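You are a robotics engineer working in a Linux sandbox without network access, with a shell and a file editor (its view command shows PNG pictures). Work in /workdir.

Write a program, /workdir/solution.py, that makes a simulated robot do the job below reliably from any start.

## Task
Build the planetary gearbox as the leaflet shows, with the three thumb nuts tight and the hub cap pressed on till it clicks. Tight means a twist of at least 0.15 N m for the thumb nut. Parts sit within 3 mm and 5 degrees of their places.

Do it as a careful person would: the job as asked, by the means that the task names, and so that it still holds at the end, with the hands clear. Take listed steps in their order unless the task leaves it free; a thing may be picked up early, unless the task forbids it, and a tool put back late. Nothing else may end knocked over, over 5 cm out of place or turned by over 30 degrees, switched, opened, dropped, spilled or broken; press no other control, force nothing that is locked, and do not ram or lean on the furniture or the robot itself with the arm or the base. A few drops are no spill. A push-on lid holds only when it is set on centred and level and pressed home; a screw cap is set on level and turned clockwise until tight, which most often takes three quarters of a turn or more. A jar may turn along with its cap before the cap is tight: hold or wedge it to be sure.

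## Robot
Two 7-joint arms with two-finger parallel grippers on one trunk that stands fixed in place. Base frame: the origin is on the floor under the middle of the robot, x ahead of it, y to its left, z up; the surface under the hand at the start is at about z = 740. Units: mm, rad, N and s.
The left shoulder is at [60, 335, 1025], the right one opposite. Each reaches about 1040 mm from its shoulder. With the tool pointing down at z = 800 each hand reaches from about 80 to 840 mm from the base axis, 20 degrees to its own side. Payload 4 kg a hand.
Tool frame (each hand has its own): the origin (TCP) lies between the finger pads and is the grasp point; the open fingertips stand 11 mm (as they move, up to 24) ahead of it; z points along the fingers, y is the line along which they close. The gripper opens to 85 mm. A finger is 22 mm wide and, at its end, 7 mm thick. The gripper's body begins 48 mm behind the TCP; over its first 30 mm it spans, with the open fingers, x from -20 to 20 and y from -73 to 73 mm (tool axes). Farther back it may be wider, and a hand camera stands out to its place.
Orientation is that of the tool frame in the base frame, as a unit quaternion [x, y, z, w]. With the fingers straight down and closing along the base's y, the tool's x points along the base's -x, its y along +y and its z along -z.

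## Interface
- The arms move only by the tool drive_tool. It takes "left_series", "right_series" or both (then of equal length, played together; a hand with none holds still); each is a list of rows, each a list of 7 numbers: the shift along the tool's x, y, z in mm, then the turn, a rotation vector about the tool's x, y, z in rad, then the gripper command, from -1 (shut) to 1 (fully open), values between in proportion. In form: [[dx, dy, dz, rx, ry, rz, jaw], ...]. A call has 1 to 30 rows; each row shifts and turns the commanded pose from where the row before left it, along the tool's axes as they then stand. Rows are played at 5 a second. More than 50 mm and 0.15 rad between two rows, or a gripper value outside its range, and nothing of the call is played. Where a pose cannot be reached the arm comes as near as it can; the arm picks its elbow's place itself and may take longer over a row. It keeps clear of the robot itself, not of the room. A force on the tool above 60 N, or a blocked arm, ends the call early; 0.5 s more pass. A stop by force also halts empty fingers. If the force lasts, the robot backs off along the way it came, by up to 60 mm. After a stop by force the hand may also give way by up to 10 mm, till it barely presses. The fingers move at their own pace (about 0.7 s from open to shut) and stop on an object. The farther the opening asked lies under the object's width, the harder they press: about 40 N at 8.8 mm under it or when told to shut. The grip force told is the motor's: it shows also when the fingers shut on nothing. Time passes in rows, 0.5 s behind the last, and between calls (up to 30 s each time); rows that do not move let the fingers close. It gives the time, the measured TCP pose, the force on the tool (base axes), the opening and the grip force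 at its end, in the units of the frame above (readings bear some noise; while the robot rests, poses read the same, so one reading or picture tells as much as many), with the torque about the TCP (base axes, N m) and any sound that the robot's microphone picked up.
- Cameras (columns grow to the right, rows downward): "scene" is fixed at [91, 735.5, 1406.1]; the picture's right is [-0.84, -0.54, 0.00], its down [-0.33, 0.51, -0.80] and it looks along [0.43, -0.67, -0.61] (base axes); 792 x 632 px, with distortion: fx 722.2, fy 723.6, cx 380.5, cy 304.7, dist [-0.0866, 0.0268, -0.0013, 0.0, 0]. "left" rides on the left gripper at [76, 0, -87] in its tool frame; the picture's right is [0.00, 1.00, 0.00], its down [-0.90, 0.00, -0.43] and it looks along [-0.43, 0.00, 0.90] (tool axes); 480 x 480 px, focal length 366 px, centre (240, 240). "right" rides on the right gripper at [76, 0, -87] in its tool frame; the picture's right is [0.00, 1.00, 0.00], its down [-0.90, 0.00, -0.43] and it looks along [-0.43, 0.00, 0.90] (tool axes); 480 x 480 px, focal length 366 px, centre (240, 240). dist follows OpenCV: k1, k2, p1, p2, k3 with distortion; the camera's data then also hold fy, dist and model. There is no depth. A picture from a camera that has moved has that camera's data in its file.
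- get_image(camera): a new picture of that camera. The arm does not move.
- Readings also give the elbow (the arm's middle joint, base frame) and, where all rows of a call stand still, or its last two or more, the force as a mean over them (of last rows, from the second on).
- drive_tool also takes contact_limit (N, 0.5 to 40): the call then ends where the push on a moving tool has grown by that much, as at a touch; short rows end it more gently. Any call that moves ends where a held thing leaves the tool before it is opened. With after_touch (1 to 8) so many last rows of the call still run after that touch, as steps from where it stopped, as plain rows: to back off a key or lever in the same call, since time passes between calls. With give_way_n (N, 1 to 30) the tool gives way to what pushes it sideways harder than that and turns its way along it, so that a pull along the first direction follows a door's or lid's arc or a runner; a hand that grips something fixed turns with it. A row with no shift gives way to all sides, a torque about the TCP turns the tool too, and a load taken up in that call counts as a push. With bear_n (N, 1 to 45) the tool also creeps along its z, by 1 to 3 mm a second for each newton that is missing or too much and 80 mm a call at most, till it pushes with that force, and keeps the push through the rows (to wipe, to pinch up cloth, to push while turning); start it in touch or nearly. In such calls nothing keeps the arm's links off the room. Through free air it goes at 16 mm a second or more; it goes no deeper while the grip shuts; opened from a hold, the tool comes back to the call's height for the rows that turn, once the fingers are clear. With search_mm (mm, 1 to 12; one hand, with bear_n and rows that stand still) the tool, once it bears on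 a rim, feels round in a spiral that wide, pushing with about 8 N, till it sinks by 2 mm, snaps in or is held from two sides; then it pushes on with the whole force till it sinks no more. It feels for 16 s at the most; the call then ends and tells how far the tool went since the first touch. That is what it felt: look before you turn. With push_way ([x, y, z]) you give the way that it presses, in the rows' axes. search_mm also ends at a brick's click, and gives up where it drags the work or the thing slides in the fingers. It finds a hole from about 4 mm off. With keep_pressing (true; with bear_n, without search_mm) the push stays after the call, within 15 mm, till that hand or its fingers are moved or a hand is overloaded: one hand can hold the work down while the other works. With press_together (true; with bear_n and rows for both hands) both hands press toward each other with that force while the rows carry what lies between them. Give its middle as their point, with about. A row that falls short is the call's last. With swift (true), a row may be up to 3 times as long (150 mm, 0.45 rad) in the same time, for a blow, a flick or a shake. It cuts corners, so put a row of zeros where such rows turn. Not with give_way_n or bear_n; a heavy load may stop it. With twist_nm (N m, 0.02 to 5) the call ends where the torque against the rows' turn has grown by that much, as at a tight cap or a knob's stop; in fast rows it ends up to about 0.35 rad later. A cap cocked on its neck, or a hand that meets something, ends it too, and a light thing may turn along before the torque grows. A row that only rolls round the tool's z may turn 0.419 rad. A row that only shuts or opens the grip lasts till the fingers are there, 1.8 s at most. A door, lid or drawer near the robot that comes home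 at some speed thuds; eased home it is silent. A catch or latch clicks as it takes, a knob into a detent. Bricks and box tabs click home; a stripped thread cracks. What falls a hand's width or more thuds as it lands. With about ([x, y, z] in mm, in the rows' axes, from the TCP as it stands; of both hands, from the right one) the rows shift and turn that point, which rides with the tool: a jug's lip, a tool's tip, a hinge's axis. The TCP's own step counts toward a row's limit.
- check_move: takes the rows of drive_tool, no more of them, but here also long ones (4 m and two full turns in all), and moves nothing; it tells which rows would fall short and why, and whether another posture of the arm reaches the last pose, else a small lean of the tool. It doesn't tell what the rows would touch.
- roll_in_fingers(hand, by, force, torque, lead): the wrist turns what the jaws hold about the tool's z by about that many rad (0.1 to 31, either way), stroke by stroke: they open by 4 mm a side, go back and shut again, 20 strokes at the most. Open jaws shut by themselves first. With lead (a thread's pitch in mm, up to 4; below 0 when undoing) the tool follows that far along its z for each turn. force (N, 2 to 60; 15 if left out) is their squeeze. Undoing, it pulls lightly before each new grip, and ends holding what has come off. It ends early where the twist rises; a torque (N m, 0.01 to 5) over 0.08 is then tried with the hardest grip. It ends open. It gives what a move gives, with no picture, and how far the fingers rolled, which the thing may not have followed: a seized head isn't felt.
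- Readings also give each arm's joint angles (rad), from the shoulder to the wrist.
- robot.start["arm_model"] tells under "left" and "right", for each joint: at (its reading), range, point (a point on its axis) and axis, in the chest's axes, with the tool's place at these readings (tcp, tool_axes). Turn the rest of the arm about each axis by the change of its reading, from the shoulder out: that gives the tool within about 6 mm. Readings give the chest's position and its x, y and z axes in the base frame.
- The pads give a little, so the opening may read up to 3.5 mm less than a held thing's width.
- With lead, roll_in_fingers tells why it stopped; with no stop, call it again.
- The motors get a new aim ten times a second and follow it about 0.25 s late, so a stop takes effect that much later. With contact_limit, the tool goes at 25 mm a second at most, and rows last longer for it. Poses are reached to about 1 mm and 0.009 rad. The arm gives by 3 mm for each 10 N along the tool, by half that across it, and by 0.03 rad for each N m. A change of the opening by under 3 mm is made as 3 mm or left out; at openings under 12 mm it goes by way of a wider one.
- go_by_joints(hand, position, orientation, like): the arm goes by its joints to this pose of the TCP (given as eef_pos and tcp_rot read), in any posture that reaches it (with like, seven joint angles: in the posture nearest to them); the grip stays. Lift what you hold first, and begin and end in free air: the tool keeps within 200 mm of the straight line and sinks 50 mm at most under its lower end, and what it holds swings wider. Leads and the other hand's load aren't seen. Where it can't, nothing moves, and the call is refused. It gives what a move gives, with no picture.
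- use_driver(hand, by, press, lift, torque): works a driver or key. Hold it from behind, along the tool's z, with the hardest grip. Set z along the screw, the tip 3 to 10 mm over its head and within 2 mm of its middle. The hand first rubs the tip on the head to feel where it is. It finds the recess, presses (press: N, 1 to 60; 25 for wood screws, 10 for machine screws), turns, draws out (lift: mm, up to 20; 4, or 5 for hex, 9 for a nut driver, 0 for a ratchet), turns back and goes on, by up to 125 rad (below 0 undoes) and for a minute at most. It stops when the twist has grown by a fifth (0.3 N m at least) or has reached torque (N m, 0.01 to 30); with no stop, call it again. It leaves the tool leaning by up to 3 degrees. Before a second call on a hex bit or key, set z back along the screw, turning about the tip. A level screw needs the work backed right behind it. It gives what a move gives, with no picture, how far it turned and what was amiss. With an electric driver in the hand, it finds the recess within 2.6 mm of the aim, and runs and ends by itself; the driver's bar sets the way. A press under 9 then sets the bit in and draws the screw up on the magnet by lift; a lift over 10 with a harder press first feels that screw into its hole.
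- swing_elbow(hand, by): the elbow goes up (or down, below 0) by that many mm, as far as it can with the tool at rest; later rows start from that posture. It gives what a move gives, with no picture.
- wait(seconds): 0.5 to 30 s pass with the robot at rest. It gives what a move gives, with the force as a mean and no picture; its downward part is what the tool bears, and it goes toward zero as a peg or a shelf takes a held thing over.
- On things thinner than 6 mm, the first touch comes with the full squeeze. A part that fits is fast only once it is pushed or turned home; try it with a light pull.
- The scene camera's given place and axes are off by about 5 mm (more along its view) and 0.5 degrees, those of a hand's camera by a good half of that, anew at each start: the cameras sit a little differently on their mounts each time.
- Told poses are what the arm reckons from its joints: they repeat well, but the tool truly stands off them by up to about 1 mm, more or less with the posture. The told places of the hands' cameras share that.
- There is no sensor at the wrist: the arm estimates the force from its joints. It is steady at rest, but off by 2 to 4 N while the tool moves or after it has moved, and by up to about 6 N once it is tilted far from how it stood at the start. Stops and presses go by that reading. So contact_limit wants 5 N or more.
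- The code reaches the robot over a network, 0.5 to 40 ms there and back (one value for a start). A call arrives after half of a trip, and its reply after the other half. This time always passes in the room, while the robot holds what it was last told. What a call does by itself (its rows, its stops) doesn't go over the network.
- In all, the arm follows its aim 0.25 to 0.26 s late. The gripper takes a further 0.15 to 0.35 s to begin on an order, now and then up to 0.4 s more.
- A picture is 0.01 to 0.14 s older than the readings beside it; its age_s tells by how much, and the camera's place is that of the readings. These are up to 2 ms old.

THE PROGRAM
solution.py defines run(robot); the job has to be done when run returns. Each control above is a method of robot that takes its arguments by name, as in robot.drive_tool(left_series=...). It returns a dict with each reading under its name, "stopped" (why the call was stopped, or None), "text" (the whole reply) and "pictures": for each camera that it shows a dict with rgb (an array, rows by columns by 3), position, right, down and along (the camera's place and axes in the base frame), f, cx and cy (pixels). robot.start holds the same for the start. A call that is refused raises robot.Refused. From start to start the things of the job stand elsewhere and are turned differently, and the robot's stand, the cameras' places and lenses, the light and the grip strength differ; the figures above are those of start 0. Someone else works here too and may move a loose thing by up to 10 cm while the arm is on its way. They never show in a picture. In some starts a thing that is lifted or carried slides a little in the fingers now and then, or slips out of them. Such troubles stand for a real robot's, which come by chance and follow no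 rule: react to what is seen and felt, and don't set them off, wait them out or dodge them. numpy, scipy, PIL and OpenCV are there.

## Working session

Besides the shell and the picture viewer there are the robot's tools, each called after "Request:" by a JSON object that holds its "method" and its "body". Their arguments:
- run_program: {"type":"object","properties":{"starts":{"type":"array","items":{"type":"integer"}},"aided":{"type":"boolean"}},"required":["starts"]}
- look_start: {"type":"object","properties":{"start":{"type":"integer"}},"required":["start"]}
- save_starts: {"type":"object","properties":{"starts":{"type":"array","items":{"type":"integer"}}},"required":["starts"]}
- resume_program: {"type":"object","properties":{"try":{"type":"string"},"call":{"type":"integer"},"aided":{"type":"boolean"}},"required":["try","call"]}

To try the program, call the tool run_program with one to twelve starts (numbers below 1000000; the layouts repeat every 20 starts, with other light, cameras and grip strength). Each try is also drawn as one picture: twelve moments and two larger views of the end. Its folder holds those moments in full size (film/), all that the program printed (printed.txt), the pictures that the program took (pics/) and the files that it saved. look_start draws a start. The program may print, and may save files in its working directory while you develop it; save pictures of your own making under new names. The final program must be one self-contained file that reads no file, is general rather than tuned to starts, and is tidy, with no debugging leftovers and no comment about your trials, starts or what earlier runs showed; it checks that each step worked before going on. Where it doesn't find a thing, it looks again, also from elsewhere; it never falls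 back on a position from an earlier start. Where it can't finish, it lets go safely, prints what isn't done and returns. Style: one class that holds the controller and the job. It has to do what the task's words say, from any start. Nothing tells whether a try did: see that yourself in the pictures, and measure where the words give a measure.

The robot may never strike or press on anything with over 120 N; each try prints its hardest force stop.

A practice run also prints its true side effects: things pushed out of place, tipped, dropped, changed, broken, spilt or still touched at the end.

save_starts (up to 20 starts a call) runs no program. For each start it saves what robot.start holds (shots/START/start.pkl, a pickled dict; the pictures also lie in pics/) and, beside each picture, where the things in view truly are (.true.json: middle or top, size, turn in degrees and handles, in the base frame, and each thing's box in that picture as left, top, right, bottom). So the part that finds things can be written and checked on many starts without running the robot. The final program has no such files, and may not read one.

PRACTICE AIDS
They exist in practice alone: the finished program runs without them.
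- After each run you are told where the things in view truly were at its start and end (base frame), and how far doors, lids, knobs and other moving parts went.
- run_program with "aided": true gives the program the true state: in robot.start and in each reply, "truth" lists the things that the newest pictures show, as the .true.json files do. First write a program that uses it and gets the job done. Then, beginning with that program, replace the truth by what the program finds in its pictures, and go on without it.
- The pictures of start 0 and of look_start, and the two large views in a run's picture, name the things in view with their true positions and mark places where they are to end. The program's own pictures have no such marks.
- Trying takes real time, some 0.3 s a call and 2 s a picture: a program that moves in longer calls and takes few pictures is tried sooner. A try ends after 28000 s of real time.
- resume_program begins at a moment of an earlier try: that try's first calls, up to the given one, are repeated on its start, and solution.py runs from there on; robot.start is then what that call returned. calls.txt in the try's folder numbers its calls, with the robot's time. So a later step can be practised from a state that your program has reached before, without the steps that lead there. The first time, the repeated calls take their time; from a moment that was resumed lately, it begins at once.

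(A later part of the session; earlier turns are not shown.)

```bash
cd /workdir && cat dev/b_geom.py dev/c_fit.py dev/d_move.py
```

```text
    # ------------------------------------------------------------------ geometry

    @staticmethod
    def pose(shift=(0, 0, 0), turn=(0, 0, 0)):
        """The pose with this origin and this rotation (a vector or a matrix)."""
        turn = np.asarray(turn, float)
        out = np.eye(4)
        out[:3, :3] = turn if turn.ndim == 2 else cv2.Rodrigues(turn)[0]
        out[:3, 3] = shift
        return out

    @classmethod
    def spin(cls, angle):
        return cls.pose(turn=(0, 0, angle))

    @staticmethod
    def rotvec(matrix):
        return Rotation.from_matrix(matrix[..., :3, :3]).as_rotvec()

    @staticmethod
    def carry(pose, points):
        return np.asarray(points, float) @ pose[:3, :3].T + pose[:3, 3]

    @staticmethod
    def wrap(angle, period=2 * np.pi):
        return (angle + period / 2) % period - period / 2

    @staticmethod
    def tilt(pose):
        return np.arccos(np.clip(pose[2, 2], -1, 1))

    @staticmethod
    def yaw(pose):
        return np.arctan2(pose[1, 0] - pose[0, 1], pose[0, 0] + pose[1, 1])

    @staticmethod
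    def polygon(outline):
        """The corners of a radius or of a Lobed outline."""
        if isinstance(outline, Lobed):
            angle = np.radians([a + 360 * k / outline.count
                                for k in range(outline.count) for a, _ in outline.corners])
            radius = np.tile([r for _, r in outline.corners], outline.count)
        else:
            angle, radius = np.linspace(0, 2 * np.pi, 72, endpoint=False), outline
        return np.c_[radius * np.cos(angle), radius * np.sin(angle)]

    @classmethod
    def along_outline(cls, outline, gap):
        """Evenly spaced points on an outline, and its direction there."""
        corners = cls.polygon(outline)
        sides = np.roll(corners, -1, 0) - corners
        length = np.linalg.norm(sides, axis=1)
        ends = np.cumsum(length)
        count = max(12, int(ends[-1] / gap))
        at = (np.arange(count) + 0.5) * ends[-1] / count
        k = np.searchsorted(ends, at)
        way = sides[k] / length[k, None]
        return corners[k] + way * (at - ends[k] + length[k])[:, None], way

    @classmethod
    def radii(cls, outline):
        """An outline's radius for each whole degree from -180 to 180."""
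        points, _ = cls.along_outline(outline or 1e-3, 0.1)
        return np.interp(np.arange(-180, 181), np.degrees(np.arctan2(points[:, 1], points[:, 0])),
                         np.linalg.norm(points, axis=1), period=360)

    @classmethod
    def model(cls, shape):
        """What the camera can see of a shape: points on its edges, and its solids."""
        rims = [Rim(z, s.outer, s.x, s.y) for s in shape.solids
                for z, key in ((s.foot, "f"), (s.top, "t")) if key in s.edges]
        points, ways = [], []
        for rim in rims + list(shape.rims):
            xy, way = cls.along_outline(rim.outline, shape.gap)
            points.append(np.c_[xy + (rim.x, rim.y), np.full(len(xy), rim.z)])
            ways.append(np.c_[way, np.zeros(len(xy))])
        hulls = []
        for s in shape.solids:
            xy = cls.along_outline(s.outer, 4.0)[0] + (s.x, s.y)
            hulls.append(np.vstack([np.c_[xy, np.full(len(xy), z)] for z in (s.foot, s.top)]))
        height = max(s.top for s in shape.solids)
        return SimpleNamespace(
            shape=shape, points=np.vstack(points), ways=np.vstack(ways), hulls=hulls,
            tables=[(s, cls.radii(s.outer), cls.radii(s.inner)) for s in shape.solids],
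            height=height, middle=np.array([0, 0, height / 2]),
            radius=max(np.linalg.norm(h[:, :2], axis=1).max() for h in hulls))

    # ------------------------------------------------------------------ fitting shapes to pictures

    def make_view(self, hand, picture, tool, width):
        """A picture with the hand's state, its colour slopes and its hues."""
        rgb = cv2.GaussianBlur(picture["rgb"].astype(np.float32), (0, 0), 0.7)
        mixed = rgb @ np.float32([[1 / 3, 0.8, 0.4], [1 / 3, -0.8, 0.4], [1 / 3, 0, -0.8]])
        level = cv2.GaussianBlur(mixed[..., 0], (0, 0), 3)[..., None] + 40
        slopes = [cv2.Scharr(mixed, cv2.CV_32F, *way) / (32 * level) for way in ((1, 0), (0, 1))]
        logs = np.log(rgb + 6)
        return SimpleNamespace(
            hand=hand, tool=tool, width=width, focal=picture["f"], slopes=slopes, light=mixed[..., 0],
            centre=np.array([picture["cx"], picture["cy"]]) - 0.5, hue=logs[..., :2] - logs[..., 1:])

    def camera(self, view):
        return view.tool @ self.mount[view.hand]

    def project(self, view, points):
        camera = self.camera(view)
        local = (points - camera[:3, 3]) @ camera[:3, :3]
        return view.centre + view.focal * local[..., :2] / np.maximum(local[..., 2:], 1.0)

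    def ray(self, view, pixel):
        """The camera's place and the unit direction through a pixel."""
        camera = self.camera(view)
        way = camera[:3, :3] @ np.r_[(pixel - view.centre) / view.focal, 1]
        return camera[:3, 3], way / np.linalg.norm(way)

    def on_level(self, view, pixel, z):
        eye, way = self.ray(view, pixel)
        return eye + way * (z - eye[2]) / way[2]

    @staticmethod
    def tip(width):
        """How far the fingertips stand ahead of the TCP at this opening."""
        return float(np.interp(width, *FINGER_REACH))

    def finger_boxes(self, width):
        """Low and high corners of boxes round the finger on the tool's +y side."""
        tip, half = self.tip(width), width / 2
        return [((-11, half, tip - 38), (11, half + 7, tip)),
                ((-9, half + 7, tip - 38), (9, half + 13, tip - 7)),
                ((-19, max(half - 6, 0), -80), (19, max(half + 30, 45), tip - 36))]

    def behind_fingers(self, view, points, margin):
        to_tool = np.linalg.inv(view.tool)
        eye = self.mount[view.hand][:3, 3]
        way = self.carry(to_tool, points) - eye + 1e-9
        hidden = np.zeros(len(points), bool)
        for low, high in self.finger_boxes(view.width):
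            for side in ((1, 1, 1), (1, -1, 1)):
                a = ((np.array(low) - margin) * side - eye) / way
                b = ((np.array(high) + margin) * side - eye) / way
                hidden |= np.minimum(a, b).max(1) < np.minimum(np.maximum(a, b).min(1), 1)
        return hidden

    @staticmethod
    def behind_solids(model, points, eye):
        """Which points a shape hides from the eye, all in the shape's frame."""
        way = eye - points
        way = way / np.linalg.norm(way, axis=1, keepdims=True) + 1e-9
        hidden = np.zeros(len(points), bool)
        flat = (way[:, :2] ** 2).sum(1)
        for solid, outer, inner in model.tables:
            offset = points[:, :2] - (solid.x, solid.y)
            nearest = -(offset * way[:, :2]).sum(1) / flat
            half = np.sqrt(np.maximum(nearest ** 2 - ((offset ** 2).sum(1) - outer.max() ** 2) / flat, 0))
            levels = (np.array([[solid.foot + 0.1], [solid.top - 0.1]]) - points[:, 2]) / way[:, 2]
            first = np.maximum(np.maximum(levels.min(0), nearest - half), 0.4)
            last = np.minimum(levels.max(0), nearest + half)
            k = np.flatnonzero((last > first) & ~hidden)
            at = first[k, None] + (last - first)[k, None] * np.linspace(0, 1, 7)
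            x, y = offset[k, :1] + way[k, :1] * at, offset[k, 1:] + way[k, 1:2] * at
            radius, degree = np.hypot(x, y), (np.degrees(np.arctan2(y, x)) + 180.5).astype(int)
            hidden[k] = ((radius < outer[degree] - 0.12) & (radius > inner[degree] + 0.12)).any(1)
        return hidden

    def visible_edges(self, model, pose, view, others):
        """Edge points and directions, in the shape's frame, that this view should show."""
        eye = self.camera(view)[:3, 3]
        own_eye = self.carry(np.linalg.inv(pose), eye)
        points, ways = [model.points], [model.ways]
        for solid, outer, _ in model.tables:
            to_eye = own_eye[:2] - (solid.x, solid.y)
            radius = np.percentile(outer, 85)
            if "s" in solid.edges and np.linalg.norm(to_eye) > 1.5 * radius:
                z = np.arange(solid.foot + 0.5, solid.top, model.shape.gap)
                for side in (-1, 1):
                    angle = np.arctan2(to_eye[1], to_eye[0]) + side * np.arccos(radius / np.linalg.norm(to_eye))
                    foot = (solid.x + radius * np.cos(angle), solid.y + radius * np.sin(angle), 0)
                    points.append(foot + np.outer(z, UP))
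                    ways.append(np.tile(UP, (len(z), 1)))
        points, ways = np.vstack(points), np.vstack(ways)
        world = self.carry(pose, points)
        pixels = self.project(view, world)
        seen = ((pixels > 4) & (pixels < 2 * view.centre - 4)).all(1)
        seen &= ~self.behind_solids(model, points, own_eye) & ~self.behind_fingers(view, world, 0.5)
        for name, at in others:
            back = np.linalg.inv(at)
            seen &= ~self.behind_solids(self.models[name], self.carry(back, world), self.carry(back, eye))
        return points[seen], ways[seen]

    def match_edges(self, view, points, ways, reach):
        """For each edge point the way across the edge in the picture, how many pixels that way
        the picture's edge lies, and how well that is supported (0 to 1)."""
        pixels = self.project(view, points)
        along = self.project(view, points + 0.1 * ways) - pixels
        along /= np.linalg.norm(along, axis=1, keepdims=True) + 1e-9
        across = along[:, ::-1] * (1, -1)
        step = 0.5 if reach < 3 else 1.0
        offsets = np.arange(-round(2 * reach / step) - 1, round(2 * reach / step) + 2) * step
        grid = (pixels[:, None] + across[:, None] * offsets[:, None]).astype(np.float32)
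        dx, dy = (cv2.remap(slope, grid, None, cv2.INTER_CUBIC) for slope in view.slopes)
        nx, ny = across[:, None, :1].astype(np.float32), across[:, None, 1:].astype(np.float32)
        slope = np.sqrt(((dx * nx + dy * ny) ** 2).sum(2))
        askew = np.sqrt(((dy * nx - dx * ny) ** 2).sum(2))[:, 1:-1]
        before, peak, after = slope[:, :-2], slope[:, 1:-1], slope[:, 2:]
        found = offsets[1:-1] + step * 0.5 * (after - before) / np.maximum(2 * peak - before - after, 1e-6)
        strength = np.maximum(peak - askew, 0) * ((peak >= before) & (peak > after))
        support = strength / (strength + FAINT_EDGE) * np.exp(-0.5 * (found / reach) ** 2)
        best = np.arange(len(pixels)), support.argmax(1)
        return pixels, across, np.where(support[best] > 0, found[best], 0), support[best]

    def fit(self, name, pose, views, slack, reaches=(5, 3, 2, 1.5, 1, 1), others=(), frame=None):
        """Moves a shape till its edges lie on those of the pictures.

        slack is how far the given pose may be off: three shifts and three turns, in the axes of
        frame. Returns the pose, the mean support of its edges and the number of edge points.
        """
        model, start = self.models[name], pose
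        axes = np.eye(3) if frame is None else frame[:3, :3]
        stiffness = np.diag(1 / np.square(slack))
        support = np.zeros(0)
        for turn, reach in enumerate(tuple(reaches) + (1,)):
            if turn % 2 == 0:
                edges = [(view, *self.visible_edges(model, pose, view, others)) for view in views]
            middle = self.carry(pose, model.middle)
            rows, misses, supports = [], [], []
            for view, points, ways in edges:
                if len(points):
                    world, camera = self.carry(pose, points), self.camera(view)
                    pixels, across, miss, weight = self.match_edges(view, world, ways @ pose[:3, :3].T, reach)
                    lean = ((pixels - view.centre) * across).sum(1) / view.focal
                    depth = (world - camera[:3, 3]) @ camera[:3, 2]
                    pull = np.c_[across, -lean] @ camera[:3, :3].T * (view.focal / depth)[:, None]
                    rows.append(np.c_[pull @ axes, np.cross(world - middle, pull) @ axes])
                    misses.append(miss)
                    supports.append(weight)
            if not rows:
                return Fit(start, 0.0, 0)
            rows, misses, support = np.vstack(rows), np.concatenate(misses), np.concatenate(supports)
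            if turn == len(reaches):
                break
            gone = np.r_[(middle - self.carry(start, model.middle)) @ axes, self.rotvec(pose @ np.linalg.inv(start)) @ axes]
            weighted = rows.T * support / (reach + 1) ** 2
            change = np.linalg.solve(weighted @ rows + stiffness, weighted @ misses - stiffness @ gone)
            pose = self.pose(middle + axes @ change[:3], axes @ change[3:]) @ self.pose(-middle) @ pose
        return Fit(pose, float(support.mean()), len(support))


    # ------------------------------------------------------------------ moving

    def tool(self, hand):
        return self.pose(self.reading[hand + "_eef_pos"], Rotation.from_quat(self.reading[hand + "_tcp_rot"]).as_matrix())

    def width(self, hand):
        return self.reading[hand + "_width"]

    def upright(self, hand, position, turn=0.0):
        """The tool pointing down, turned by so much from the wrist's usual place."""
        return self.pose(position) @ self.spin(SIDE[hand] * np.pi / 2 + turn) @ DOWN

    def wrist_turn(self, hand, tools):
        """The tool's rotation vector from the wrist's usual place."""
        return self.rotvec(tools @ self.upright(hand, (0, 0, 0)).T)

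    def strain(self, hand, tools):
        """How hard each pose is for the arm: near 0 when easy, 10 at the end of its reach."""
        wrist = tools[..., :3, 3] - WRIST_BEHIND_TCP * tools[..., :3, 2] - np.array(SHOULDER) * (1, SIDE[hand], 1)
        far, heading = np.linalg.norm(wrist, axis=-1), np.arctan2(wrist[..., 1], wrist[..., 0])
        slope = np.arcsin(wrist[..., 2] / far) - np.arccos(np.clip((far ** 2 + FOREARM ** 2 - UPPER_ARM ** 2) / (2 * far * FOREARM), -1, 1))
        forearm = np.stack([np.cos(slope) * np.cos(heading), np.cos(slope) * np.sin(heading), np.sin(slope)], -1)
        bend = np.arccos((forearm * tools[..., :3, 2]).sum(-1))
        turn, across = self.wrist_turn(hand, tools)[..., 2], -SIDE[hand] * tools[..., 1, 3]
        limits = [(far - 695) / 35, (280 - far) / 36, (bend - 1.7) / 0.28, (0.6 - bend) / 0.4,
                  (-0.9 - SIDE[hand] * (turn - heading)) / 0.5, (np.abs(turn) - 2.0) / 0.9, (across - 80) / 160, 0 * far]
        return 10 * np.max(limits, axis=0) ** 3 + 0.15 * np.abs(turn) + across.clip(-100) / 200 + 0.5

    def path(self, hand, start, goal, step):
        """Poses on the straight way to the goal, turning through the wrist's usual place."""
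        turns = self.wrist_turn(hand, np.array([start, goal]))
        shift = goal[:3, 3] - start[:3, 3]
        count = max(1, int(np.ceil(max(np.linalg.norm(shift) / step, np.linalg.norm(turns[1] - turns[0]) / 0.145))))
        usual = self.upright(hand, (0, 0, 0))
        return [self.pose(start[:3, 3] + shift * s, turns[0] + (turns[1] - turns[0]) * s) @ usual
                for s in np.arange(1, count + 1) / count]

    def rows(self, hand, poses):
        jaw = float(np.clip(self.opening[hand] / 42.5 - 1, -1, 1))
        steps = [np.linalg.inv(a) @ b for a, b in zip([self.aim[hand]] + poses, poses)]
        return [[*map(float, s[:3, 3]), *map(float, self.rotvec(s)), jaw] for s in steps]

    def move(self, hand, *goals, step=45.0, opening=None, rest=0, **options):
        """Drives through the goals in straight lines. Returns why it stopped early, or None."""
        if opening is not None:
            self.opening[hand] = opening
        poses = [self.aim[hand]]
        for goal in goals:
            poses += self.path(hand, poses[-1], goal, step)
        poses = poses[1:] + [poses[-1]] * rest
        for first in range(0, len(poses), 30):
            part = poses[first:first + 30]
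            self.reading = self.robot.drive_tool(**{hand + "_series": self.rows(hand, part)}, **options)
            stopped, there = self.reading["stopped"], self.tool(hand)
            off = (there - part[-1])[:3, 3]
            if options and (stopped or "bear_n" in options):
                self.aim[hand] = self.pose(there[:3, 2] * (off @ there[:3, 2])) @ part[-1]
            elif stopped or np.linalg.norm(off) + 100 * np.linalg.norm(self.rotvec(there @ part[-1].T)) > 6:
                self.aim[hand], stopped = there, stopped or "the pose was not reached"
            else:
                self.aim[hand] = part[-1]
            if stopped:
                return stopped
        return None

    def lifted(self, tool, height):
        return self.pose((0, 0, height)) @ tool

    def backed(self, tool, distance):
        return tool @ self.pose((0, 0, -distance))

    def overhead(self, hand, tool):
        """The pose at or above this one in which the hand and its load clear the things on the table."""
        points = self.hand_points(0, 0)
        if self.held and self.held.hand == hand:
            points = np.vstack([points, self.carry(self.held.pose, np.vstack(self.models[self.held.name].hulls))])
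        tallest = max([TABLE + 52] + [TABLE + pose[2, 3] + self.models[name].height for name, pose in self.built])
        return self.lifted(tool, max(tallest + 12 - self.carry(tool, points)[:, 2].min(), 0))

    def travel(self, hand, goal, **options):
        """Goes to the goal by way of a safe height. Returns why it could not, or None."""
        ends = (self.aim[hand], goal)
        ways = [high for high, low in zip((self.overhead(hand, end) for end in ends), ends) if high[2, 3] > low[2, 3] + 1]
        return self.move(hand, *ways, goal, **options)

    def set_posture(self, hand):
        """Brings the arm to its resting place by its joints, with the elbow up."""
        self.move(hand, self.lifted(self.aim[hand], max(930 - self.aim[hand][2, 3], 0)))
        spot, side = self.upright(hand, (400, SIDE[hand] * 390, 1000)), SIDE[hand]
        self.reading = self.robot.go_by_joints(
            hand=hand, position=spot[:3, 3].tolist(), orientation=Rotation.from_matrix(spot[:3, :3]).as_quat().tolist(),
            like=[-0.16, 0.0, 0.0, 1.9, 0.0, 1.25, 1.73])
        self.aim[hand] = self.tool(hand)

    def park(self, hand):
        spot = self.upright(hand, (400, SIDE[hand] * 390, 1000))
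        if np.linalg.norm(self.aim[hand][:3, 3] - spot[:3, 3]) > 10 and self.travel(hand, spot, opening=85):
            self.set_posture(hand)

    def reach(self, hand, goal, **options):
        """Travels to the goal, from a fresh posture if need be. Returns whether it got there."""
        self.park(OTHER[hand])
        if not self.travel(hand, goal, rest=1, **options):
            return True
        if self.held and not self.holding(hand):
            return False
        self.set_posture(hand)
        return not self.travel(hand, goal, rest=1, **options)

    def look(self, hand):
        """Takes a picture with the hand at rest in free air."""
        picture = self.robot.get_image(camera=hand)["pictures"][hand]
        axes = Rotation.from_matrix(np.array([picture["right"], picture["down"], picture["along"]]).T).as_matrix()
        tool = self.pose(self.reading[hand + "_eef_pos"], axes @ self.nominal_mount[:3, :3].T)
        if np.linalg.norm((tool - self.aim[hand])[:3, 3]) > 1.3 or np.linalg.norm(self.rotvec(tool @ self.aim[hand].T)) > 0.01:
            self.aim[hand] = tool
        return self.make_view(hand, picture, tool, self.width(hand))

    def look_at(self, hand, place, offset, turn=0.0):
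        """Takes a picture with the place at this offset from the TCP, in the tool's axes."""
        self.reach(hand, self.upright(hand, place, turn) @ self.pose(-np.array(offset)), opening=85)
        return self.look(hand)
```

```bash
cd /workdir && cat dev/e_survey.py
```

```text
    # ------------------------------------------------------------------ finding things

    def mask(self, view, colour):
        """The pixels of one of the parts' colours, judged against the colour of the wood."""
        red, yellow = np.moveaxis(view.hue - self.wood[view.hand], 2, 0)
        found = {"orange": (red > 0.36) & (red > 0.65 * yellow),
                 "yellow": yellow - np.maximum(red, 0) > 0.36,
                 "teal": (red < -0.45) & (yellow > red + 0.3),
                 "blue": (yellow < -0.42) & (yellow <= red + 0.3)}
        coloured = np.any(list(found.values()), axis=0)
        found["grey"] = (red + yellow < -0.2) & ~coloured
        found["wood"] = ~(coloured | found["grey"])
        return found[colour].astype(np.uint8)

    def finger_mask(self, view, margin=2.0):
        mask = np.zeros(view.light.shape, np.uint8)
        for low, high in self.finger_boxes(view.width):
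            corners = np.array(np.meshgrid(*zip(np.array(low) - margin, np.array(high) + margin))).reshape(3, -1).T
            for side in ((1, 1, 1), (1, -1, 1)):
                pixels = self.project(view, self.carry(view.tool, corners * side))
                cv2.fillConvexPoly(mask, cv2.convexHull(pixels.round().astype(np.int32)), 1)
        return mask

    def blobs(self, view, colour, level=BOARD_TOP + 7):
        """Patches of a colour: their place, area in mm², outline and looks."""
        hidden = self.finger_mask(view)
        mask = self.mask(view, colour) & (1 - (hidden | self.gearbox_mask(view)))
        mask = cv2.morphologyEx(mask, cv2.MORPH_CLOSE, np.ones((3, 3), np.uint8))
        mask = cv2.morphologyEx(mask, cv2.MORPH_OPEN, np.ones((3, 3), np.uint8))
        wood = self.mask(view, "wood")
        cv2.rectangle(hidden, (0, 0), hidden.shape[::-1], 1, 3)
        found = []
        for outline in cv2.findContours(mask, cv2.RETR_EXTERNAL, cv2.CHAIN_APPROX_SIMPLE)[0]:
            filled = cv2.drawContours(np.zeros_like(mask), [outline], -1, 1, -1)
            moments = cv2.moments(filled, True)
            if moments["m00"] < 12:
                continue
            pixel = np.array([moments["m10"], moments["m01"]]) / moments["m00"]
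            place, camera = self.on_level(view, pixel, level), self.camera(view)
            around = cv2.dilate(filled, np.ones((11, 11), np.uint8)) > filled
            light = view.light[filled > 0] / np.median(view.light[around])
            found.append(SimpleNamespace(
                colour=colour, place=place, pixel=pixel, filled=filled,
                area=moments["m00"] * ((place - camera[:3, 3]) @ camera[:3, 2] / view.focal) ** 2,
                whole=not hidden[around].any(), on_wood=wood[around].mean(),
                bright=np.percentile(light, 80), dark=(light < 0.55).mean()))
        return found

    def gearbox_mask(self, view):
        """The pixels that the plate and the parts on it cover."""
        mask = np.zeros(view.light.shape, np.uint8)
        if self.plate is not None:
            for name, pose in [("plate", self.plate)] + self.on_plate():
                mask |= self.outline_of(name, pose, view, mask.shape)
        return cv2.dilate(mask, np.ones((7, 7), np.uint8))

    def on_plate(self):
        return [(name, self.plate @ pose) for name, pose in self.built]

    def top_view(self, views, colour):
        """A map of the table: the share of the views of each cell that show this colour there."""
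        places = self.cell_places(TABLE + 7)
        shown, seen = np.zeros(MAP_SIZE), np.zeros(MAP_SIZE)
        for view in views:
            grid = self.project(view, places).astype(np.float32)
            clear = 1 - self.finger_mask(view, 5)
            seen += cv2.remap(clear, grid, None, cv2.INTER_NEAREST)
            shown += cv2.remap(self.mask(view, colour) & clear, grid, None, cv2.INTER_NEAREST)
        return (shown / np.maximum(seen, 1)).astype(np.float32)

    def from_above(self, hand, x, ys):
        """Pictures of this hand's half of the table, from which it also learns the colour of the wood."""
        views = [self.look_at(hand, (x, SIDE[hand] * y, 1065), (0, 0, 0)) for y in ys]
        self.wood[hand] = np.median(np.vstack([v.hue[(v.light > 50) & (v.hue.sum(2) > 0.15)] for v in views]), axis=0)
        return views

    def survey(self, hand, ahead=0.0):
        """Notes anew what lies on this hand's half of the table."""
        x, y = self.plate[0, 3] - 70 + ahead, SIDE[hand] * self.plate[1, 3]
        views = self.from_above(hand, min(x, 590), (y - 60, y + 100, y + 260, y + 400))
        self.sightings = [s for s in self.sightings if s.hand != hand] + self.note_sightings(views)
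        self.chart_clutter(views, np.array([x, SIDE[hand] * (y + 250)]), np.array([330, 380]))
        return views

    def note_sightings(self, views):
        """Lists the patches that may be parts, each from the view that shows it best."""
        found = []
        for view in views:
            for colour in TALLEST:
                for blob in self.blobs(view, colour):
                    if blob.on_wood > 0.4 or self.from_plate(blob.place) < 15:
                        slant = np.linalg.norm(blob.place[:2] - self.camera(view)[:2, 3])
                        found.append((slant + 1000 * (not blob.whole), len(found), blob))
        kept = []
        for _, _, blob in sorted(found):
            if all(other.colour != blob.colour or np.linalg.norm(other.place - blob.place) > 5 + 0.55 * other.area ** 0.5
                   for other in kept):
                blob.filled, blob.hand, blob.not_a = None, views[0].hand, set()
                kept.append(blob)
        return kept

    def find_plate(self, views):
        """The plate's rough pose: a grey square with wood all round it."""
        grey = self.top_view(views, "grey")
        radius = np.hypot(*np.mgrid[-62:63, -62:63]) * MAP_CELL
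        inside, outside = radius < 76, (radius > 110) & (radius < 124)
        score = cv2.filter2D(grey, -1, inside / inside.sum() - 1.5 * outside / outside.sum())
        middle = np.array(np.unravel_index(score.argmax(), MAP_SIZE)) * MAP_CELL + MAP_CORNER
        view = min(views, key=lambda v: np.linalg.norm(self.project(v, np.r_[middle, TABLE]) - v.centre + (0, 70)))
        fits = [self.fit("plate", self.pose((*middle, TABLE), (0, 0, angle)), [view], (9, 9, 3, 0.005, 0.005, 0.15),
                         (9, 6, 4, 3, 2, 1.5, 1, 1)) for angle in np.radians(np.arange(0, 90, 10))]
        return max(fits, key=lambda f: f.support)

    def find_board(self, side, views):
        """A parts board, first by the pattern of its pegs and then by its edges."""
        spots = np.array([b.place[:2] for b in self.sightings if b.area < 3000])
        pegs = np.array(FIXTURES[side], float)
        guesses = []
        for angle in np.radians(np.arange(0, 360, 2.5)):
            turned = pegs @ self.spin(angle)[:2, :2].T
            middles = (spots[:, None] - turned).reshape(-1, 2)
            gaps = np.linalg.norm((middles[:, None] + turned)[:, :, None] - spots, axis=3).min(2)
            votes = np.exp(-0.5 * (gaps / 6) ** 2).sum(1)
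            guesses.append((-votes.max(), angle, *middles[votes.argmax()]))
        fits = [self.fit("board", self.pose((x, y, TABLE), (0, 0, angle)), views, (6, 6, 0.1, 1e-4, 1e-4, 0.04),
                         (5, 4, 3, 2, 2, 1.5)) for _, angle, x, y in sorted(guesses)[:6]]
        return max(fits, key=lambda f: f.support)

    def plate_in(self, view, guess):
        """The plate's pose in one close view, trying each way that its pins may point."""
        guess = self.fit("plate", guess, [view], (7, 7, 6, 0.008, 0.008, 0.05), (12, 9, 6, 4, 3, 2)).pose
        fits = [self.fit("plate", guess @ self.spin(k * np.pi / 2), [view], (3, 3, 3, 0.01, 0.01, 0.02), (2, 1.5, 1, 1, 1))
                for k in range(4)]
        return max(fits, key=lambda f: f.support)

    def solve_mount(self, hand, views, fits):
        """Works out how the camera sits on its hand, and where the plate is, from its views."""
        marks = np.array([(*p, 8) for p in SCREWS] + [(*p, 30) for p in PINS])
        seen = [self.project(view, self.carry(fit.pose, marks)) for view, fit in zip(views, fits)]
        first = self.pose((*fits[0].pose[:2, 3], TABLE), (0, 0, self.yaw(fits[0].pose)))

        def unpack(x):
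            self.mount[hand] = self.nominal_mount @ self.pose(x[:3], x[3:6] / 100)
            return first @ self.pose(x[6:9], x[9:] / 100)

        def misses(x):
            points = self.carry(unpack(x), marks)
            pixels = np.concatenate([(self.project(view, points) - target).ravel() for view, target in zip(views, seen)])
            return np.r_[pixels / 0.5, x / (3, 3, 3, 0.5, 0.5, 0.5, 50, 50, 0.2, 0.15, 0.15, 50)]

        return unpack(least_squares(misses, np.zeros(12)).x)

    def calibrate(self, hand):
        middle, side = self.plate[:3, 3], SIDE[hand]
        views, fits = [], []
        for turn, offset in ((-1.2, (-30, 0, 180)), (-1.2, (5, 0, 95)), (0, (5, 0, 95)), (1.4, (5, 0, 95))):
            view = self.look_at(hand, middle, offset, side * turn)
            fit = self.plate_in(view, fits[-1].pose if fits else self.plate)
            if fit.support > 0.4:
                views.append(view)
                fits.append(fit)
        if len(views) < 3:
            raise Unfinished("the plate could not be measured")
        self.plate = self.solve_mount(hand, views, fits)
        return views

    def outline_of(self, name, pose, view, shape, corner=(0, 0)):
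        """The pixels that a part covers, in a window of that shape with that corner."""
        mask = np.zeros(shape, np.uint8)
        for hull in self.models[name].hulls:
            pixels = self.project(view, self.carry(pose, hull)) - corner
            cv2.fillConvexPoly(mask, cv2.convexHull((pixels * 8).astype(np.int32)), 1, cv2.LINE_8, 3)
        return mask

    def meet(self, views, pixels):
        """The point nearest to the rays through one pixel of each view."""
        rays = [self.ray(view, pixel) for view, pixel in zip(views, pixels)]
        across = [np.eye(3) - np.outer(way, way) for _, way in rays]
        return np.linalg.solve(sum(across), sum(a @ eye for a, (eye, _) in zip(across, rays)))

    def attitudes(self, name):
        """Rotations that cover the ways in which a part may lie, the level ones first."""
        tilts = [0] if name in TWO_FACED else [0, 180]
        if name not in ("ring", "spider"):
            tilts += range(18, 91 if name in TWO_FACED else 163, 18)
        return [self.pose(turn=np.radians(tilt) * np.array([np.cos(a), np.sin(a), 0]))
                for tilt in tilts
                for a in np.linspace(0, 2 * np.pi, max(1, round(18 * np.sin(np.radians(tilt)))), endpoint=False)]

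    def recognise(self, name, views, blobs):
        """The pose of a part from its patch in two or more views, however it lies."""
        model = self.models[name]
        middle = self.meet(views, [blob.pixel for blob in blobs])
        windows = []
        for view, blob in zip(views, blobs):
            x, y, w, h = cv2.boundingRect(blob.filled)
            windows.append((view, np.pad(blob.filled[y:y + h, x:x + w], 25), np.array([x - 25, y - 25])))

        def overlap(pose):
            masks = [(self.outline_of(name, pose, view, patch.shape, corner), patch) for view, patch, corner in windows]
            return sum((a & b).sum() for a, b in masks) / sum((a | b).sum() for a, b in masks)

        def centred(attitude):
            pose = self.pose(middle) @ attitude @ self.pose(-model.middle)
            moments = [(cv2.moments(self.outline_of(name, pose, view, patch.shape, corner), True), corner)
                       for view, patch, corner in windows]
            pixels = [np.array([m["m10"], m["m01"]]) / max(m["m00"], 1) + corner for m, corner in moments]
            return self.pose(middle - self.meet(views, pixels)) @ pose

        def merit(fit):
            return (fit.support - 0.2) * fit.count ** 0.5 * (0.5 + overlap(fit.pose))

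        def best_fit(poses, slack):
            fits = [self.fit(name, pose @ phase, views, slack, (4, 3, 2, 1.5)) for pose in poses for phase in phases]
            return max((self.fit(name, fit.pose, views, slack, (2, 1.5, 1, 1, 1, 1)) for fit in sorted(fits, key=merit)[-5:]), key=merit)

        fold = model.shape.fold
        phases = [self.spin(a) for a in np.linspace(0, 2 * np.pi / max(fold, 1), {0: 1, 3: 12, 6: 6}.get(fold, 3), endpoint=False)]
        poses = [centred(attitude) for attitude in self.attitudes(name)]
        level = [pose for pose in poses if abs(pose[2, 2]) > 0.999]
        level += [self.pose((*middle[:2], z)) for z in (TABLE, BOARD_TOP)]
        leaning = sorted((pose for pose in poses if abs(pose[2, 2]) < 0.999), key=overlap, reverse=True)
        best = best_fit(level, (4, 4, 4, 1e-3, 1e-3, 0.2))
        free = best_fit([best.pose] + leaning[:6 if fold else 16], (4, 4, 4, 0.2, 0.2, 0.2))
        if abs(free.pose[2, 2]) < np.cos(LEVEL) and merit(free) > 1.05 * merit(best):
            best = free
        if name in TWO_FACED and best.pose[2, 2] < 0:
            best = best._replace(pose=best.pose @ self.pose((0, 0, model.height), (0, np.pi, 0)))
        return best, overlap(best.pose)

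    def may_be(self, name, blob):
        """Whether a patch has the colour and the size of this part."""
        least, _, most = AREAS[name]
        fitting = blob.colour == SHAPES[name].colour and least * blob.whole < blob.area < most
        return fitting and (name != "bearing" or blob.dark > 0.2)

    def inspect(self, name, place):
        """Looks closely at a place from two sides. Returns the part if it is there."""
        hand = min(SIDE, key=lambda h: self.strain(h, self.upright(h, place + 110 * UP)))
        offsets = ((30, -35, 170), (-25, 35, 170)) if name == "ring" else ((55, -30, 95), (0, 35, 95))
        views, blobs = [], []
        for offset in offsets:
            views.append(self.look_at(hand, place, offset))
            found = [b for b in self.blobs(views[-1], SHAPES[name].colour) if self.may_be(name, b)]
            blobs.append(min(found, key=lambda b: np.linalg.norm(b.place - place), default=None))
            if blobs[-1] is None or np.linalg.norm(blobs[-1].place - place) > 30:
                return None
        fit, overlap = self.recognise(name, views, blobs)
        if fit.support < 0.43 or overlap < 0.5:
            return None
        part = SimpleNamespace(name=name, pose=fit.pose, support=fit.support)
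        self.chart_clutter(views, place, 90, part)
        return part

    def locate(self, name):
        """Finds a loose part of this kind, and looks over the table again where it is not as noted."""
        def doubt(blob):
            pale = name in ("spacer", "cap") and blob.bright < 0.9
            return abs(np.log(blob.area / AREAS[name][1])) + pale + (not blob.whole) + 3 * (self.ground[self.cells(blob.place)] > TABLE + 60)

        first = "left" if name in ("bearing", "sun", "planet", "spacer") else "right"
        for hand, ahead in ((None, 0), (first, 0), (OTHER[first], 0), (first, -110), (OTHER[first], -110), (first, 90), (OTHER[first], 90)):
            if hand:
                self.survey(hand, ahead)
            for blob in sorted((b for b in self.sightings if self.may_be(name, b)), key=doubt):
                if name not in blob.not_a:
                    part = self.inspect(name, blob.place)
                    near = [b for b in self.sightings if b.colour == blob.colour and np.linalg.norm(b.place - blob.place) < 15]
                    for other in near:
                        other.not_a |= set(SHAPES) if part else {name}
                    if part:
                        return part
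        raise Unfinished(f"no {name} was found")
```

```bash
cd /workdir && cat dev/f_room.py dev/g_pick.py dev/h_place.py
```

```text
    # ------------------------------------------------------------------ keeping clear of things

    @staticmethod
    def cells(points):
        index = ((points[..., :2] - MAP_CORNER) / MAP_CELL + 0.5).astype(int)
        return index[..., 0].clip(0, MAP_SIZE[0] - 1), index[..., 1].clip(0, MAP_SIZE[1] - 1)

    @staticmethod
    def cell_places(z):
        places = np.dstack(np.meshgrid(*map(np.arange, MAP_SIZE), indexing="ij")) * MAP_CELL + MAP_CORNER
        return np.dstack([places, np.full(MAP_SIZE, z)])

    def from_plate(self, points):
        """How far outside the plate's square these points lie."""
        return np.abs(self.carry(np.linalg.inv(self.plate), points)[..., :2]).max(-1) - 78

    def chart_ground(self, views):
        """Maps the heights of the boards, of the gearbox and of the leaflet that leans behind it."""
        places = self.cell_places(TABLE)
        outside = self.from_plate(places)
        wood = self.top_view(views, "wood")
        self.top_of_table = cv2.morphologyEx((wood > 0.5).astype(np.uint8), cv2.MORPH_CLOSE, np.ones((35, 35), np.uint8)) > 0
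        off_boards = np.min([(np.abs(self.carry(np.linalg.inv(board), places)[..., :2]) - (145, 135)).max(2) for board in self.boards], axis=0)
        behind = ((wood < 0.7) & (places[..., 0] > self.plate[0, 3] + 60) & (outside > 10) & (off_boards > 45)).astype(np.uint8)
        behind = np.maximum.accumulate(cv2.morphologyEx(behind, cv2.MORPH_OPEN, np.ones((3, 3), np.uint8)))
        behind = cv2.morphologyEx(behind, cv2.MORPH_CLOSE, np.ones((1, 61), np.uint8))
        self.ground = TABLE + 2 * MAP_CELL * cv2.distanceTransform(behind, cv2.DIST_L2, 3)
        self.ground[off_boards < 0] = BOARD_TOP
        radius = np.linalg.norm(places[..., :2] - self.plate[:2, 3], axis=2)
        for region, height in ((outside < 0, 10), (radius < 66, 25), (radius < 49, 57)):
            self.ground[region] = TABLE + height

    def chart_clutter(self, views, middle, span, part=None):
        """Maps how high the loose things round a place may stand, as far as all views agree."""
        places = self.cell_places(TABLE)
        region = (np.abs(places[..., :2] - middle[:2]) < span).all(2)
        levels = np.arange(3, 61, 3.0)
        points = places[region] + levels[:, None, None] * UP
        seen, filled = np.zeros(points.shape[:2], int), np.ones(points.shape[:2], bool)
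        for view in views:
            tallest = np.max([self.mask(view, colour) * height for colour, height in TALLEST.items()], axis=0)
            known = self.finger_mask(view) | self.gearbox_mask(view)
            if part:
                known |= cv2.dilate(self.outline_of(part.name, part.pose, view, known.shape), np.ones((7, 7), np.uint8))
            tallest = np.pad(np.where(known, -1.0, cv2.medianBlur(tallest, 3)), 1, constant_values=-1)
            column, row = np.moveaxis((self.project(view, points) + 1.5).astype(int).clip(0, len(tallest) - 1), 2, 0)
            found = tallest[row, column]
            seen += found >= 0
            filled &= (found < 0) | (found >= levels[:, None])
        heights = TABLE + ((filled & (seen > 1)) * (levels[:, None] + 2)).max(0)
        self.clutter[region] = np.where((seen > 1).any(0) | bool(part), heights, self.clutter[region])

    def hand_points(self, closed, opening):
        """Points in the tool's frame all over the hand, as its fingers go from one opening to the other."""
        def grid(low, high, gaps):
            lines = [np.linspace(a, b, int(np.ceil((b - a) / gap)) + 1) for a, b, gap in zip(low, high, gaps)]
            return np.array(np.meshgrid(*lines)).reshape(3, -1).T

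        fingers = []
        for (low, near), (far, high), gaps in zip(self.finger_boxes(closed), self.finger_boxes(opening),
                                                  ((4, 4, 13), (9, 7, 16), (10, 11, 15))):
            fingers.append(grid(low, (*high[:2], near[2]), gaps))
        fingers = np.vstack(fingers)
        return np.vstack([fingers, fingers * (1, -1, 1)] + [grid(*box, (15, 15, 40)) for box in HAND_BODY])

    def crowding(self, tools, points):
        """How badly the hand meets things in each of these poses: 0 with room to spare, 10 where it dips 2.5 mm into one."""
        points = np.einsum("nij,mj->nmi", tools[:, :3, :3].astype(np.float32), points.astype(np.float32)) + tools[:, None, :3, 3]
        heights, cells = np.maximum(self.ground, self.clutter), self.cells(points)
        cost = np.zeros(len(tools))
        for margin, weight, deepest in ((0, 4, 10), (1, 1.5, 3), (2, 0.5, 3), (4, 0.15, 3), (7, 0.05, 3)):
            near = cv2.dilate(heights, cv2.getStructuringElement(cv2.MORPH_ELLIPSE, (2 * margin + 1,) * 2))
            cost += weight * (near[cells] + 1 - points[..., 2]).max(1).clip(0, deepest)
        return cost

    def free_spots(self, radius):
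        """Places on the table or a board with level room round them, and how much room."""
        heights = np.maximum(self.ground, self.clutter)
        places = self.cell_places(TABLE)
        places[..., 2] = self.ground
        bare = (heights <= self.ground + 1) & self.top_of_table
        room = np.max([cv2.distanceTransform((bare & (self.ground == level)).astype(np.uint8), cv2.DIST_L2, 3)
                       for level in (TABLE, BOARD_TOP)], axis=0)[::8, ::8] * MAP_CELL
        return places[::8, ::8][room > radius], room[room > radius]

    # ------------------------------------------------------------------ taking parts

    def tool_poses(self, grip, turns, pitches, depths, offsets):
        """Poses of the tool in a part's frame, with the middle of the band so deep between the pads."""
        attitudes = np.array([self.spin(turn) @ self.pose((0, grip.middle, np.mean(grip.band)), (0, pitch, 0)) @ DOWN @ self.spin(flip)
                              for turn in turns for pitch in pitches for flip in (0, np.pi)])
        shifts = np.array([self.pose((offset, 0, depth - self.tip(grip.width))) for depth in depths for offset in offsets])
        return (attitudes[:, None] @ shifts).reshape(-1, 4, 4)

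    def rated_holds(self, part, grip, tools, costs):
        """The holds with these poses for either hand, the best first."""
        world = part.pose @ tools
        before = self.backed(world, APPROACH)
        strains = {hand: np.maximum(self.strain(hand, world), self.strain(hand, before)) for hand in SIDE}
        keep = np.argsort(costs + np.minimum(*strains.values()))[:900]
        holds = []
        for spare, cost in ((13, 0), (7, 1.5)):
            points = self.hand_points(grip.width, grip.width + spare)
            total = costs[keep] + cost + self.crowding(world[keep], points) + 0.5 * self.crowding(self.backed(world[keep], 15), points)
            holds += [Hold(hand, tools[k], grip.width, grip.width + spare, c + strains[hand][k])
                      for hand in SIDE for k, c in zip(keep, total)]
        return sorted(holds, key=lambda hold: hold.cost)

    def straight_holds(self, part):
        """Holds along the part's axis, with which it can go straight into the gearbox."""
        grip = GRIPS[part.name]
        turns = np.radians(grip.phase + 360 / grip.fold * np.arange(grip.fold if grip.middle else grip.fold // 2))
        offsets = (0,) if grip.middle else (0, -3, 3)
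        tools = self.tool_poses(grip, turns, (0,), np.mean(grip.band) - np.array(grip.levels), offsets)
        aside = np.abs((tools[:, :3, 0] * tools[:, :3, 3]).sum(1))
        return self.rated_holds(part, grip, tools, 0.6 * aside + 0.4 * (tools[:, 2, 3] - tools[:, 2, 3].min()))

    def holding(self, hand):
        return abs(self.width(hand) - self.held.width) < 3.5

    def pick(self, part, hold):
        """Takes the part after a last look at it. Returns whether the hand holds it."""
        hand = hold.hand
        if not self.reach(hand, self.backed(part.pose @ hold.tool, APPROACH), opening=hold.opening):
            return False
        fit = self.fit(part.name, part.pose, [self.look(hand)], (1, 1, 0.2, 0.005, 0.005, 0.03), (3, 2, 1.5, 1))
        if fit.support < 0.7 * part.support:
            return False
        tool = fit.pose @ hold.tool
        if self.move(hand, self.backed(tool, APPROACH - 3), tool, step=6, contact_limit=9):
            self.move(hand, self.backed(tool, APPROACH))
            return False
        self.move(hand, opening=max(hold.width - 12, 0), rest=1)
        self.held = SimpleNamespace(hand=hand, name=part.name, width=hold.width, pose=np.linalg.inv(self.tool(hand)) @ fit.pose)
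        self.held.pose[1, 3] = np.linalg.inv(hold.tool)[1, 3]
        if not self.holding(hand):
            self.let_go(hand, hold.opening)
            return False
        self.move(hand, self.lifted(tool, 8), self.lifted(tool, 24), step=8)
        self.clutter[np.linalg.norm(self.cell_places(0)[..., :2] - part.pose[:2, 3], axis=2) < self.models[part.name].radius + 6] = TABLE + 20
        return True

    def let_go(self, hand, opening):
        self.held = None
        self.move(hand, opening=opening, rest=1)
        self.move(hand, self.backed(self.aim[hand], 10), self.backed(self.aim[hand], APPROACH), step=20)

    def measure_held(self, view):
        """Brings the held part's pose in the hand up to date. Returns whether the part was seen."""
        name, guess = self.held.name, view.tool @ self.held.pose
        best = self.fit(name, guess, [view], (1, 0.5, 0.3, 0.005, 0.01, 0.1), (4, 3, 2, 1.5, 1, 1), frame=view.tool)
        self.held.pose = np.linalg.inv(view.tool) @ best.pose
        return best

    # ------------------------------------------------------------------ fitting parts

    def phase(self, seat):
        """How the part has to be turned on the plate to mesh with those that are there."""
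        gears = [(np.arctan2(pose[1, 3], pose[0, 3]), self.yaw(pose)) for name, pose in self.built if name == "planet"]
        sun = next((self.yaw(pose) for name, pose in self.built if name == "sun"), 0.0)
        if seat.name == "planet":
            return 2 * np.arctan2(seat.y, seat.x) - sun + np.pi / 12
        if seat.name == "ring":
            return np.angle(sum(np.exp(36j * (at + (turn - at) / 3 + np.pi / 36)) for at, turn in gears)) / 36
        return sun if seat.name == "wheel" else 0.0

    def placing(self, hand, seat, held):
        """The best of the poses in the plate's frame that seat the part, and its cost."""
        count = {"planet": 12, "ring": 36, "spider": 3, "wheel": 6}.get(seat.name, 36)
        phase = self.phase(seat)
        targets = np.array([self.pose((seat.x, seat.y, seat.z), (0, 0, phase + 2 * np.pi * k / count)) for k in range(count)])
        tools = targets @ np.linalg.inv(held)
        across = tools[:, :2, 3] if GRIPS[seat.name].middle else tools[:, :2, 1]
        askew = self.wrap(np.degrees(np.arctan2(across[:, 1], across[:, 0])) - seat.across, seat.period or 1)
        world = self.plate @ tools
        body = self.hand_points(20, 20)
        costs = (askew / 12) ** 2 + self.strain(hand, self.lifted(world, max(HOVER - seat.z, 10))) + self.crowding(world, body[body[:, 2] < -45])
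        return targets[costs.argmin()], costs.min()

    def track_plate(self, view, others):
        """Brings the plate's pose up to date as this view has it. Returns whether it was seen."""
        fit = self.fit("plate", self.plate, [view], (1.5, 1.5, 0.7, 0.002, 0.002, 0.01), (4, 3, 2, 1.5, 1, 1), self.on_plate() + others)
        if fit.support > 0.4:
            self.plate = fit.pose
        return fit

    def gap(self, hand, target):
        """How far the held part still stands above its seat."""
        return (self.tool(hand) @ self.held.pose - self.plate @ target)[2, 3]

    def hover(self, hand, seat):
        """Brings the held part over its seat, by sight. Returns its target, or None if it was not seen."""
        target, _ = self.placing(hand, seat, self.held.pose)
        lift = max(HOVER, seat.entry + 10) - seat.z
        if not self.reach(hand, self.lifted(self.plate @ target @ np.linalg.inv(self.held.pose), lift)):
            return None
        view = self.look(hand)
        self.measure_held(view)
        self.track_plate(view, [(seat.name, view.tool @ self.held.pose)])
        if seat.name in ("bearing", "sun", "spacer", "nut", "cap"):
            target = target @ self.spin(self.yaw(np.linalg.inv(self.plate @ target) @ view.tool @ self.held.pose))
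        self.move(hand, self.lifted(self.plate @ target @ np.linalg.inv(self.held.pose), lift - 3))
        return target

    def lower(self, hand, target, limit=8):
        """Lowers the held part till it touches. Returns how far above its seat that is."""
        self.move(hand, self.lifted(self.plate @ target @ np.linalg.inv(self.held.pose), -3), step=4, contact_limit=limit)
        return self.gap(hand, target)

    def review(self, hand, seat, target):
        """Looks at the gearbox. Returns the pose in which the new part sits."""
        tool = self.aim[hand].copy()
        tool[:3, 3] = self.carry(self.plate, (0, 0, seat.z + 105)) - 10 * tool[:3, 0]
        self.reach(hand, tool, opening=85)
        view = self.look(hand)
        self.track_plate(view, [(seat.name, self.plate @ target)])
        fits = [self.fit(seat.name, self.lifted(self.plate @ target, z), [view], (0.5, 0.5, 3, 0.03, 0.03, 0.1),
                         (3, 2, 1.5, 1, 1), self.on_plate() + [("plate", self.plate)]) for z in (0, 4, 8, 13)]
        best = max(fits, key=lambda fit: fit.support)
        self.built.append((seat.name, self.pose(target[:3, 3], (0, 0, self.yaw(np.linalg.inv(self.plate) @ best.pose)))))
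        for k, (name, pose) in enumerate(self.built[:-1]):
            if name in ("sun", "planet"):
                others = self.on_plate()
                _, at = others.pop(k)
                fit = max((self.fit(name, at @ self.spin(a), [view], (0.3, 0.3, 0.3, 0.003, 0.003, 0.1), (3, 2, 1.5, 1), others)
                           for a in (0, -0.17, 0.17)), key=lambda f: f.support)
                self.built[k] = name, self.pose(pose[:3, 3], (0, 0, self.yaw(np.linalg.inv(self.plate) @ fit.pose)))
        return best

    def insert(self, hand, seat):
        target = self.hover(hand, seat)
        if target is None:
            return False
        self.lower(hand, target)
        self.let_go(hand, self.held.width + 8)
        self.review(hand, seat, target)
        return True

    def install(self, seat):
        for _ in range(4):
            part = self.locate(seat.name)
            holds = self.straight_holds(part)[:40]
            hold = min(holds, key=lambda h: h.cost + self.placing(h.hand, seat, np.linalg.inv(h.tool))[1])
            if self.pick(part, hold) and self.insert(hold.hand, seat):
                return
        raise Unfinished(f"a {seat.name} could not be fitted")

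    def look_round(self):
        """Finds the plate, learns on it how each camera sits, and maps the table."""
        for hand in SIDE:
            self.set_posture(hand)
        views = self.from_above("right", 500, (0,)) + self.from_above("left", 500, (0,))
        self.plate = self.find_plate(views).pose
        views = {hand: self.calibrate(hand) + self.survey(hand) for hand in SIDE}
        self.boards = [self.find_board(hand, views[hand][-4:]).pose for hand in SIDE]
        self.chart_ground(views["left"] + views["right"])
```

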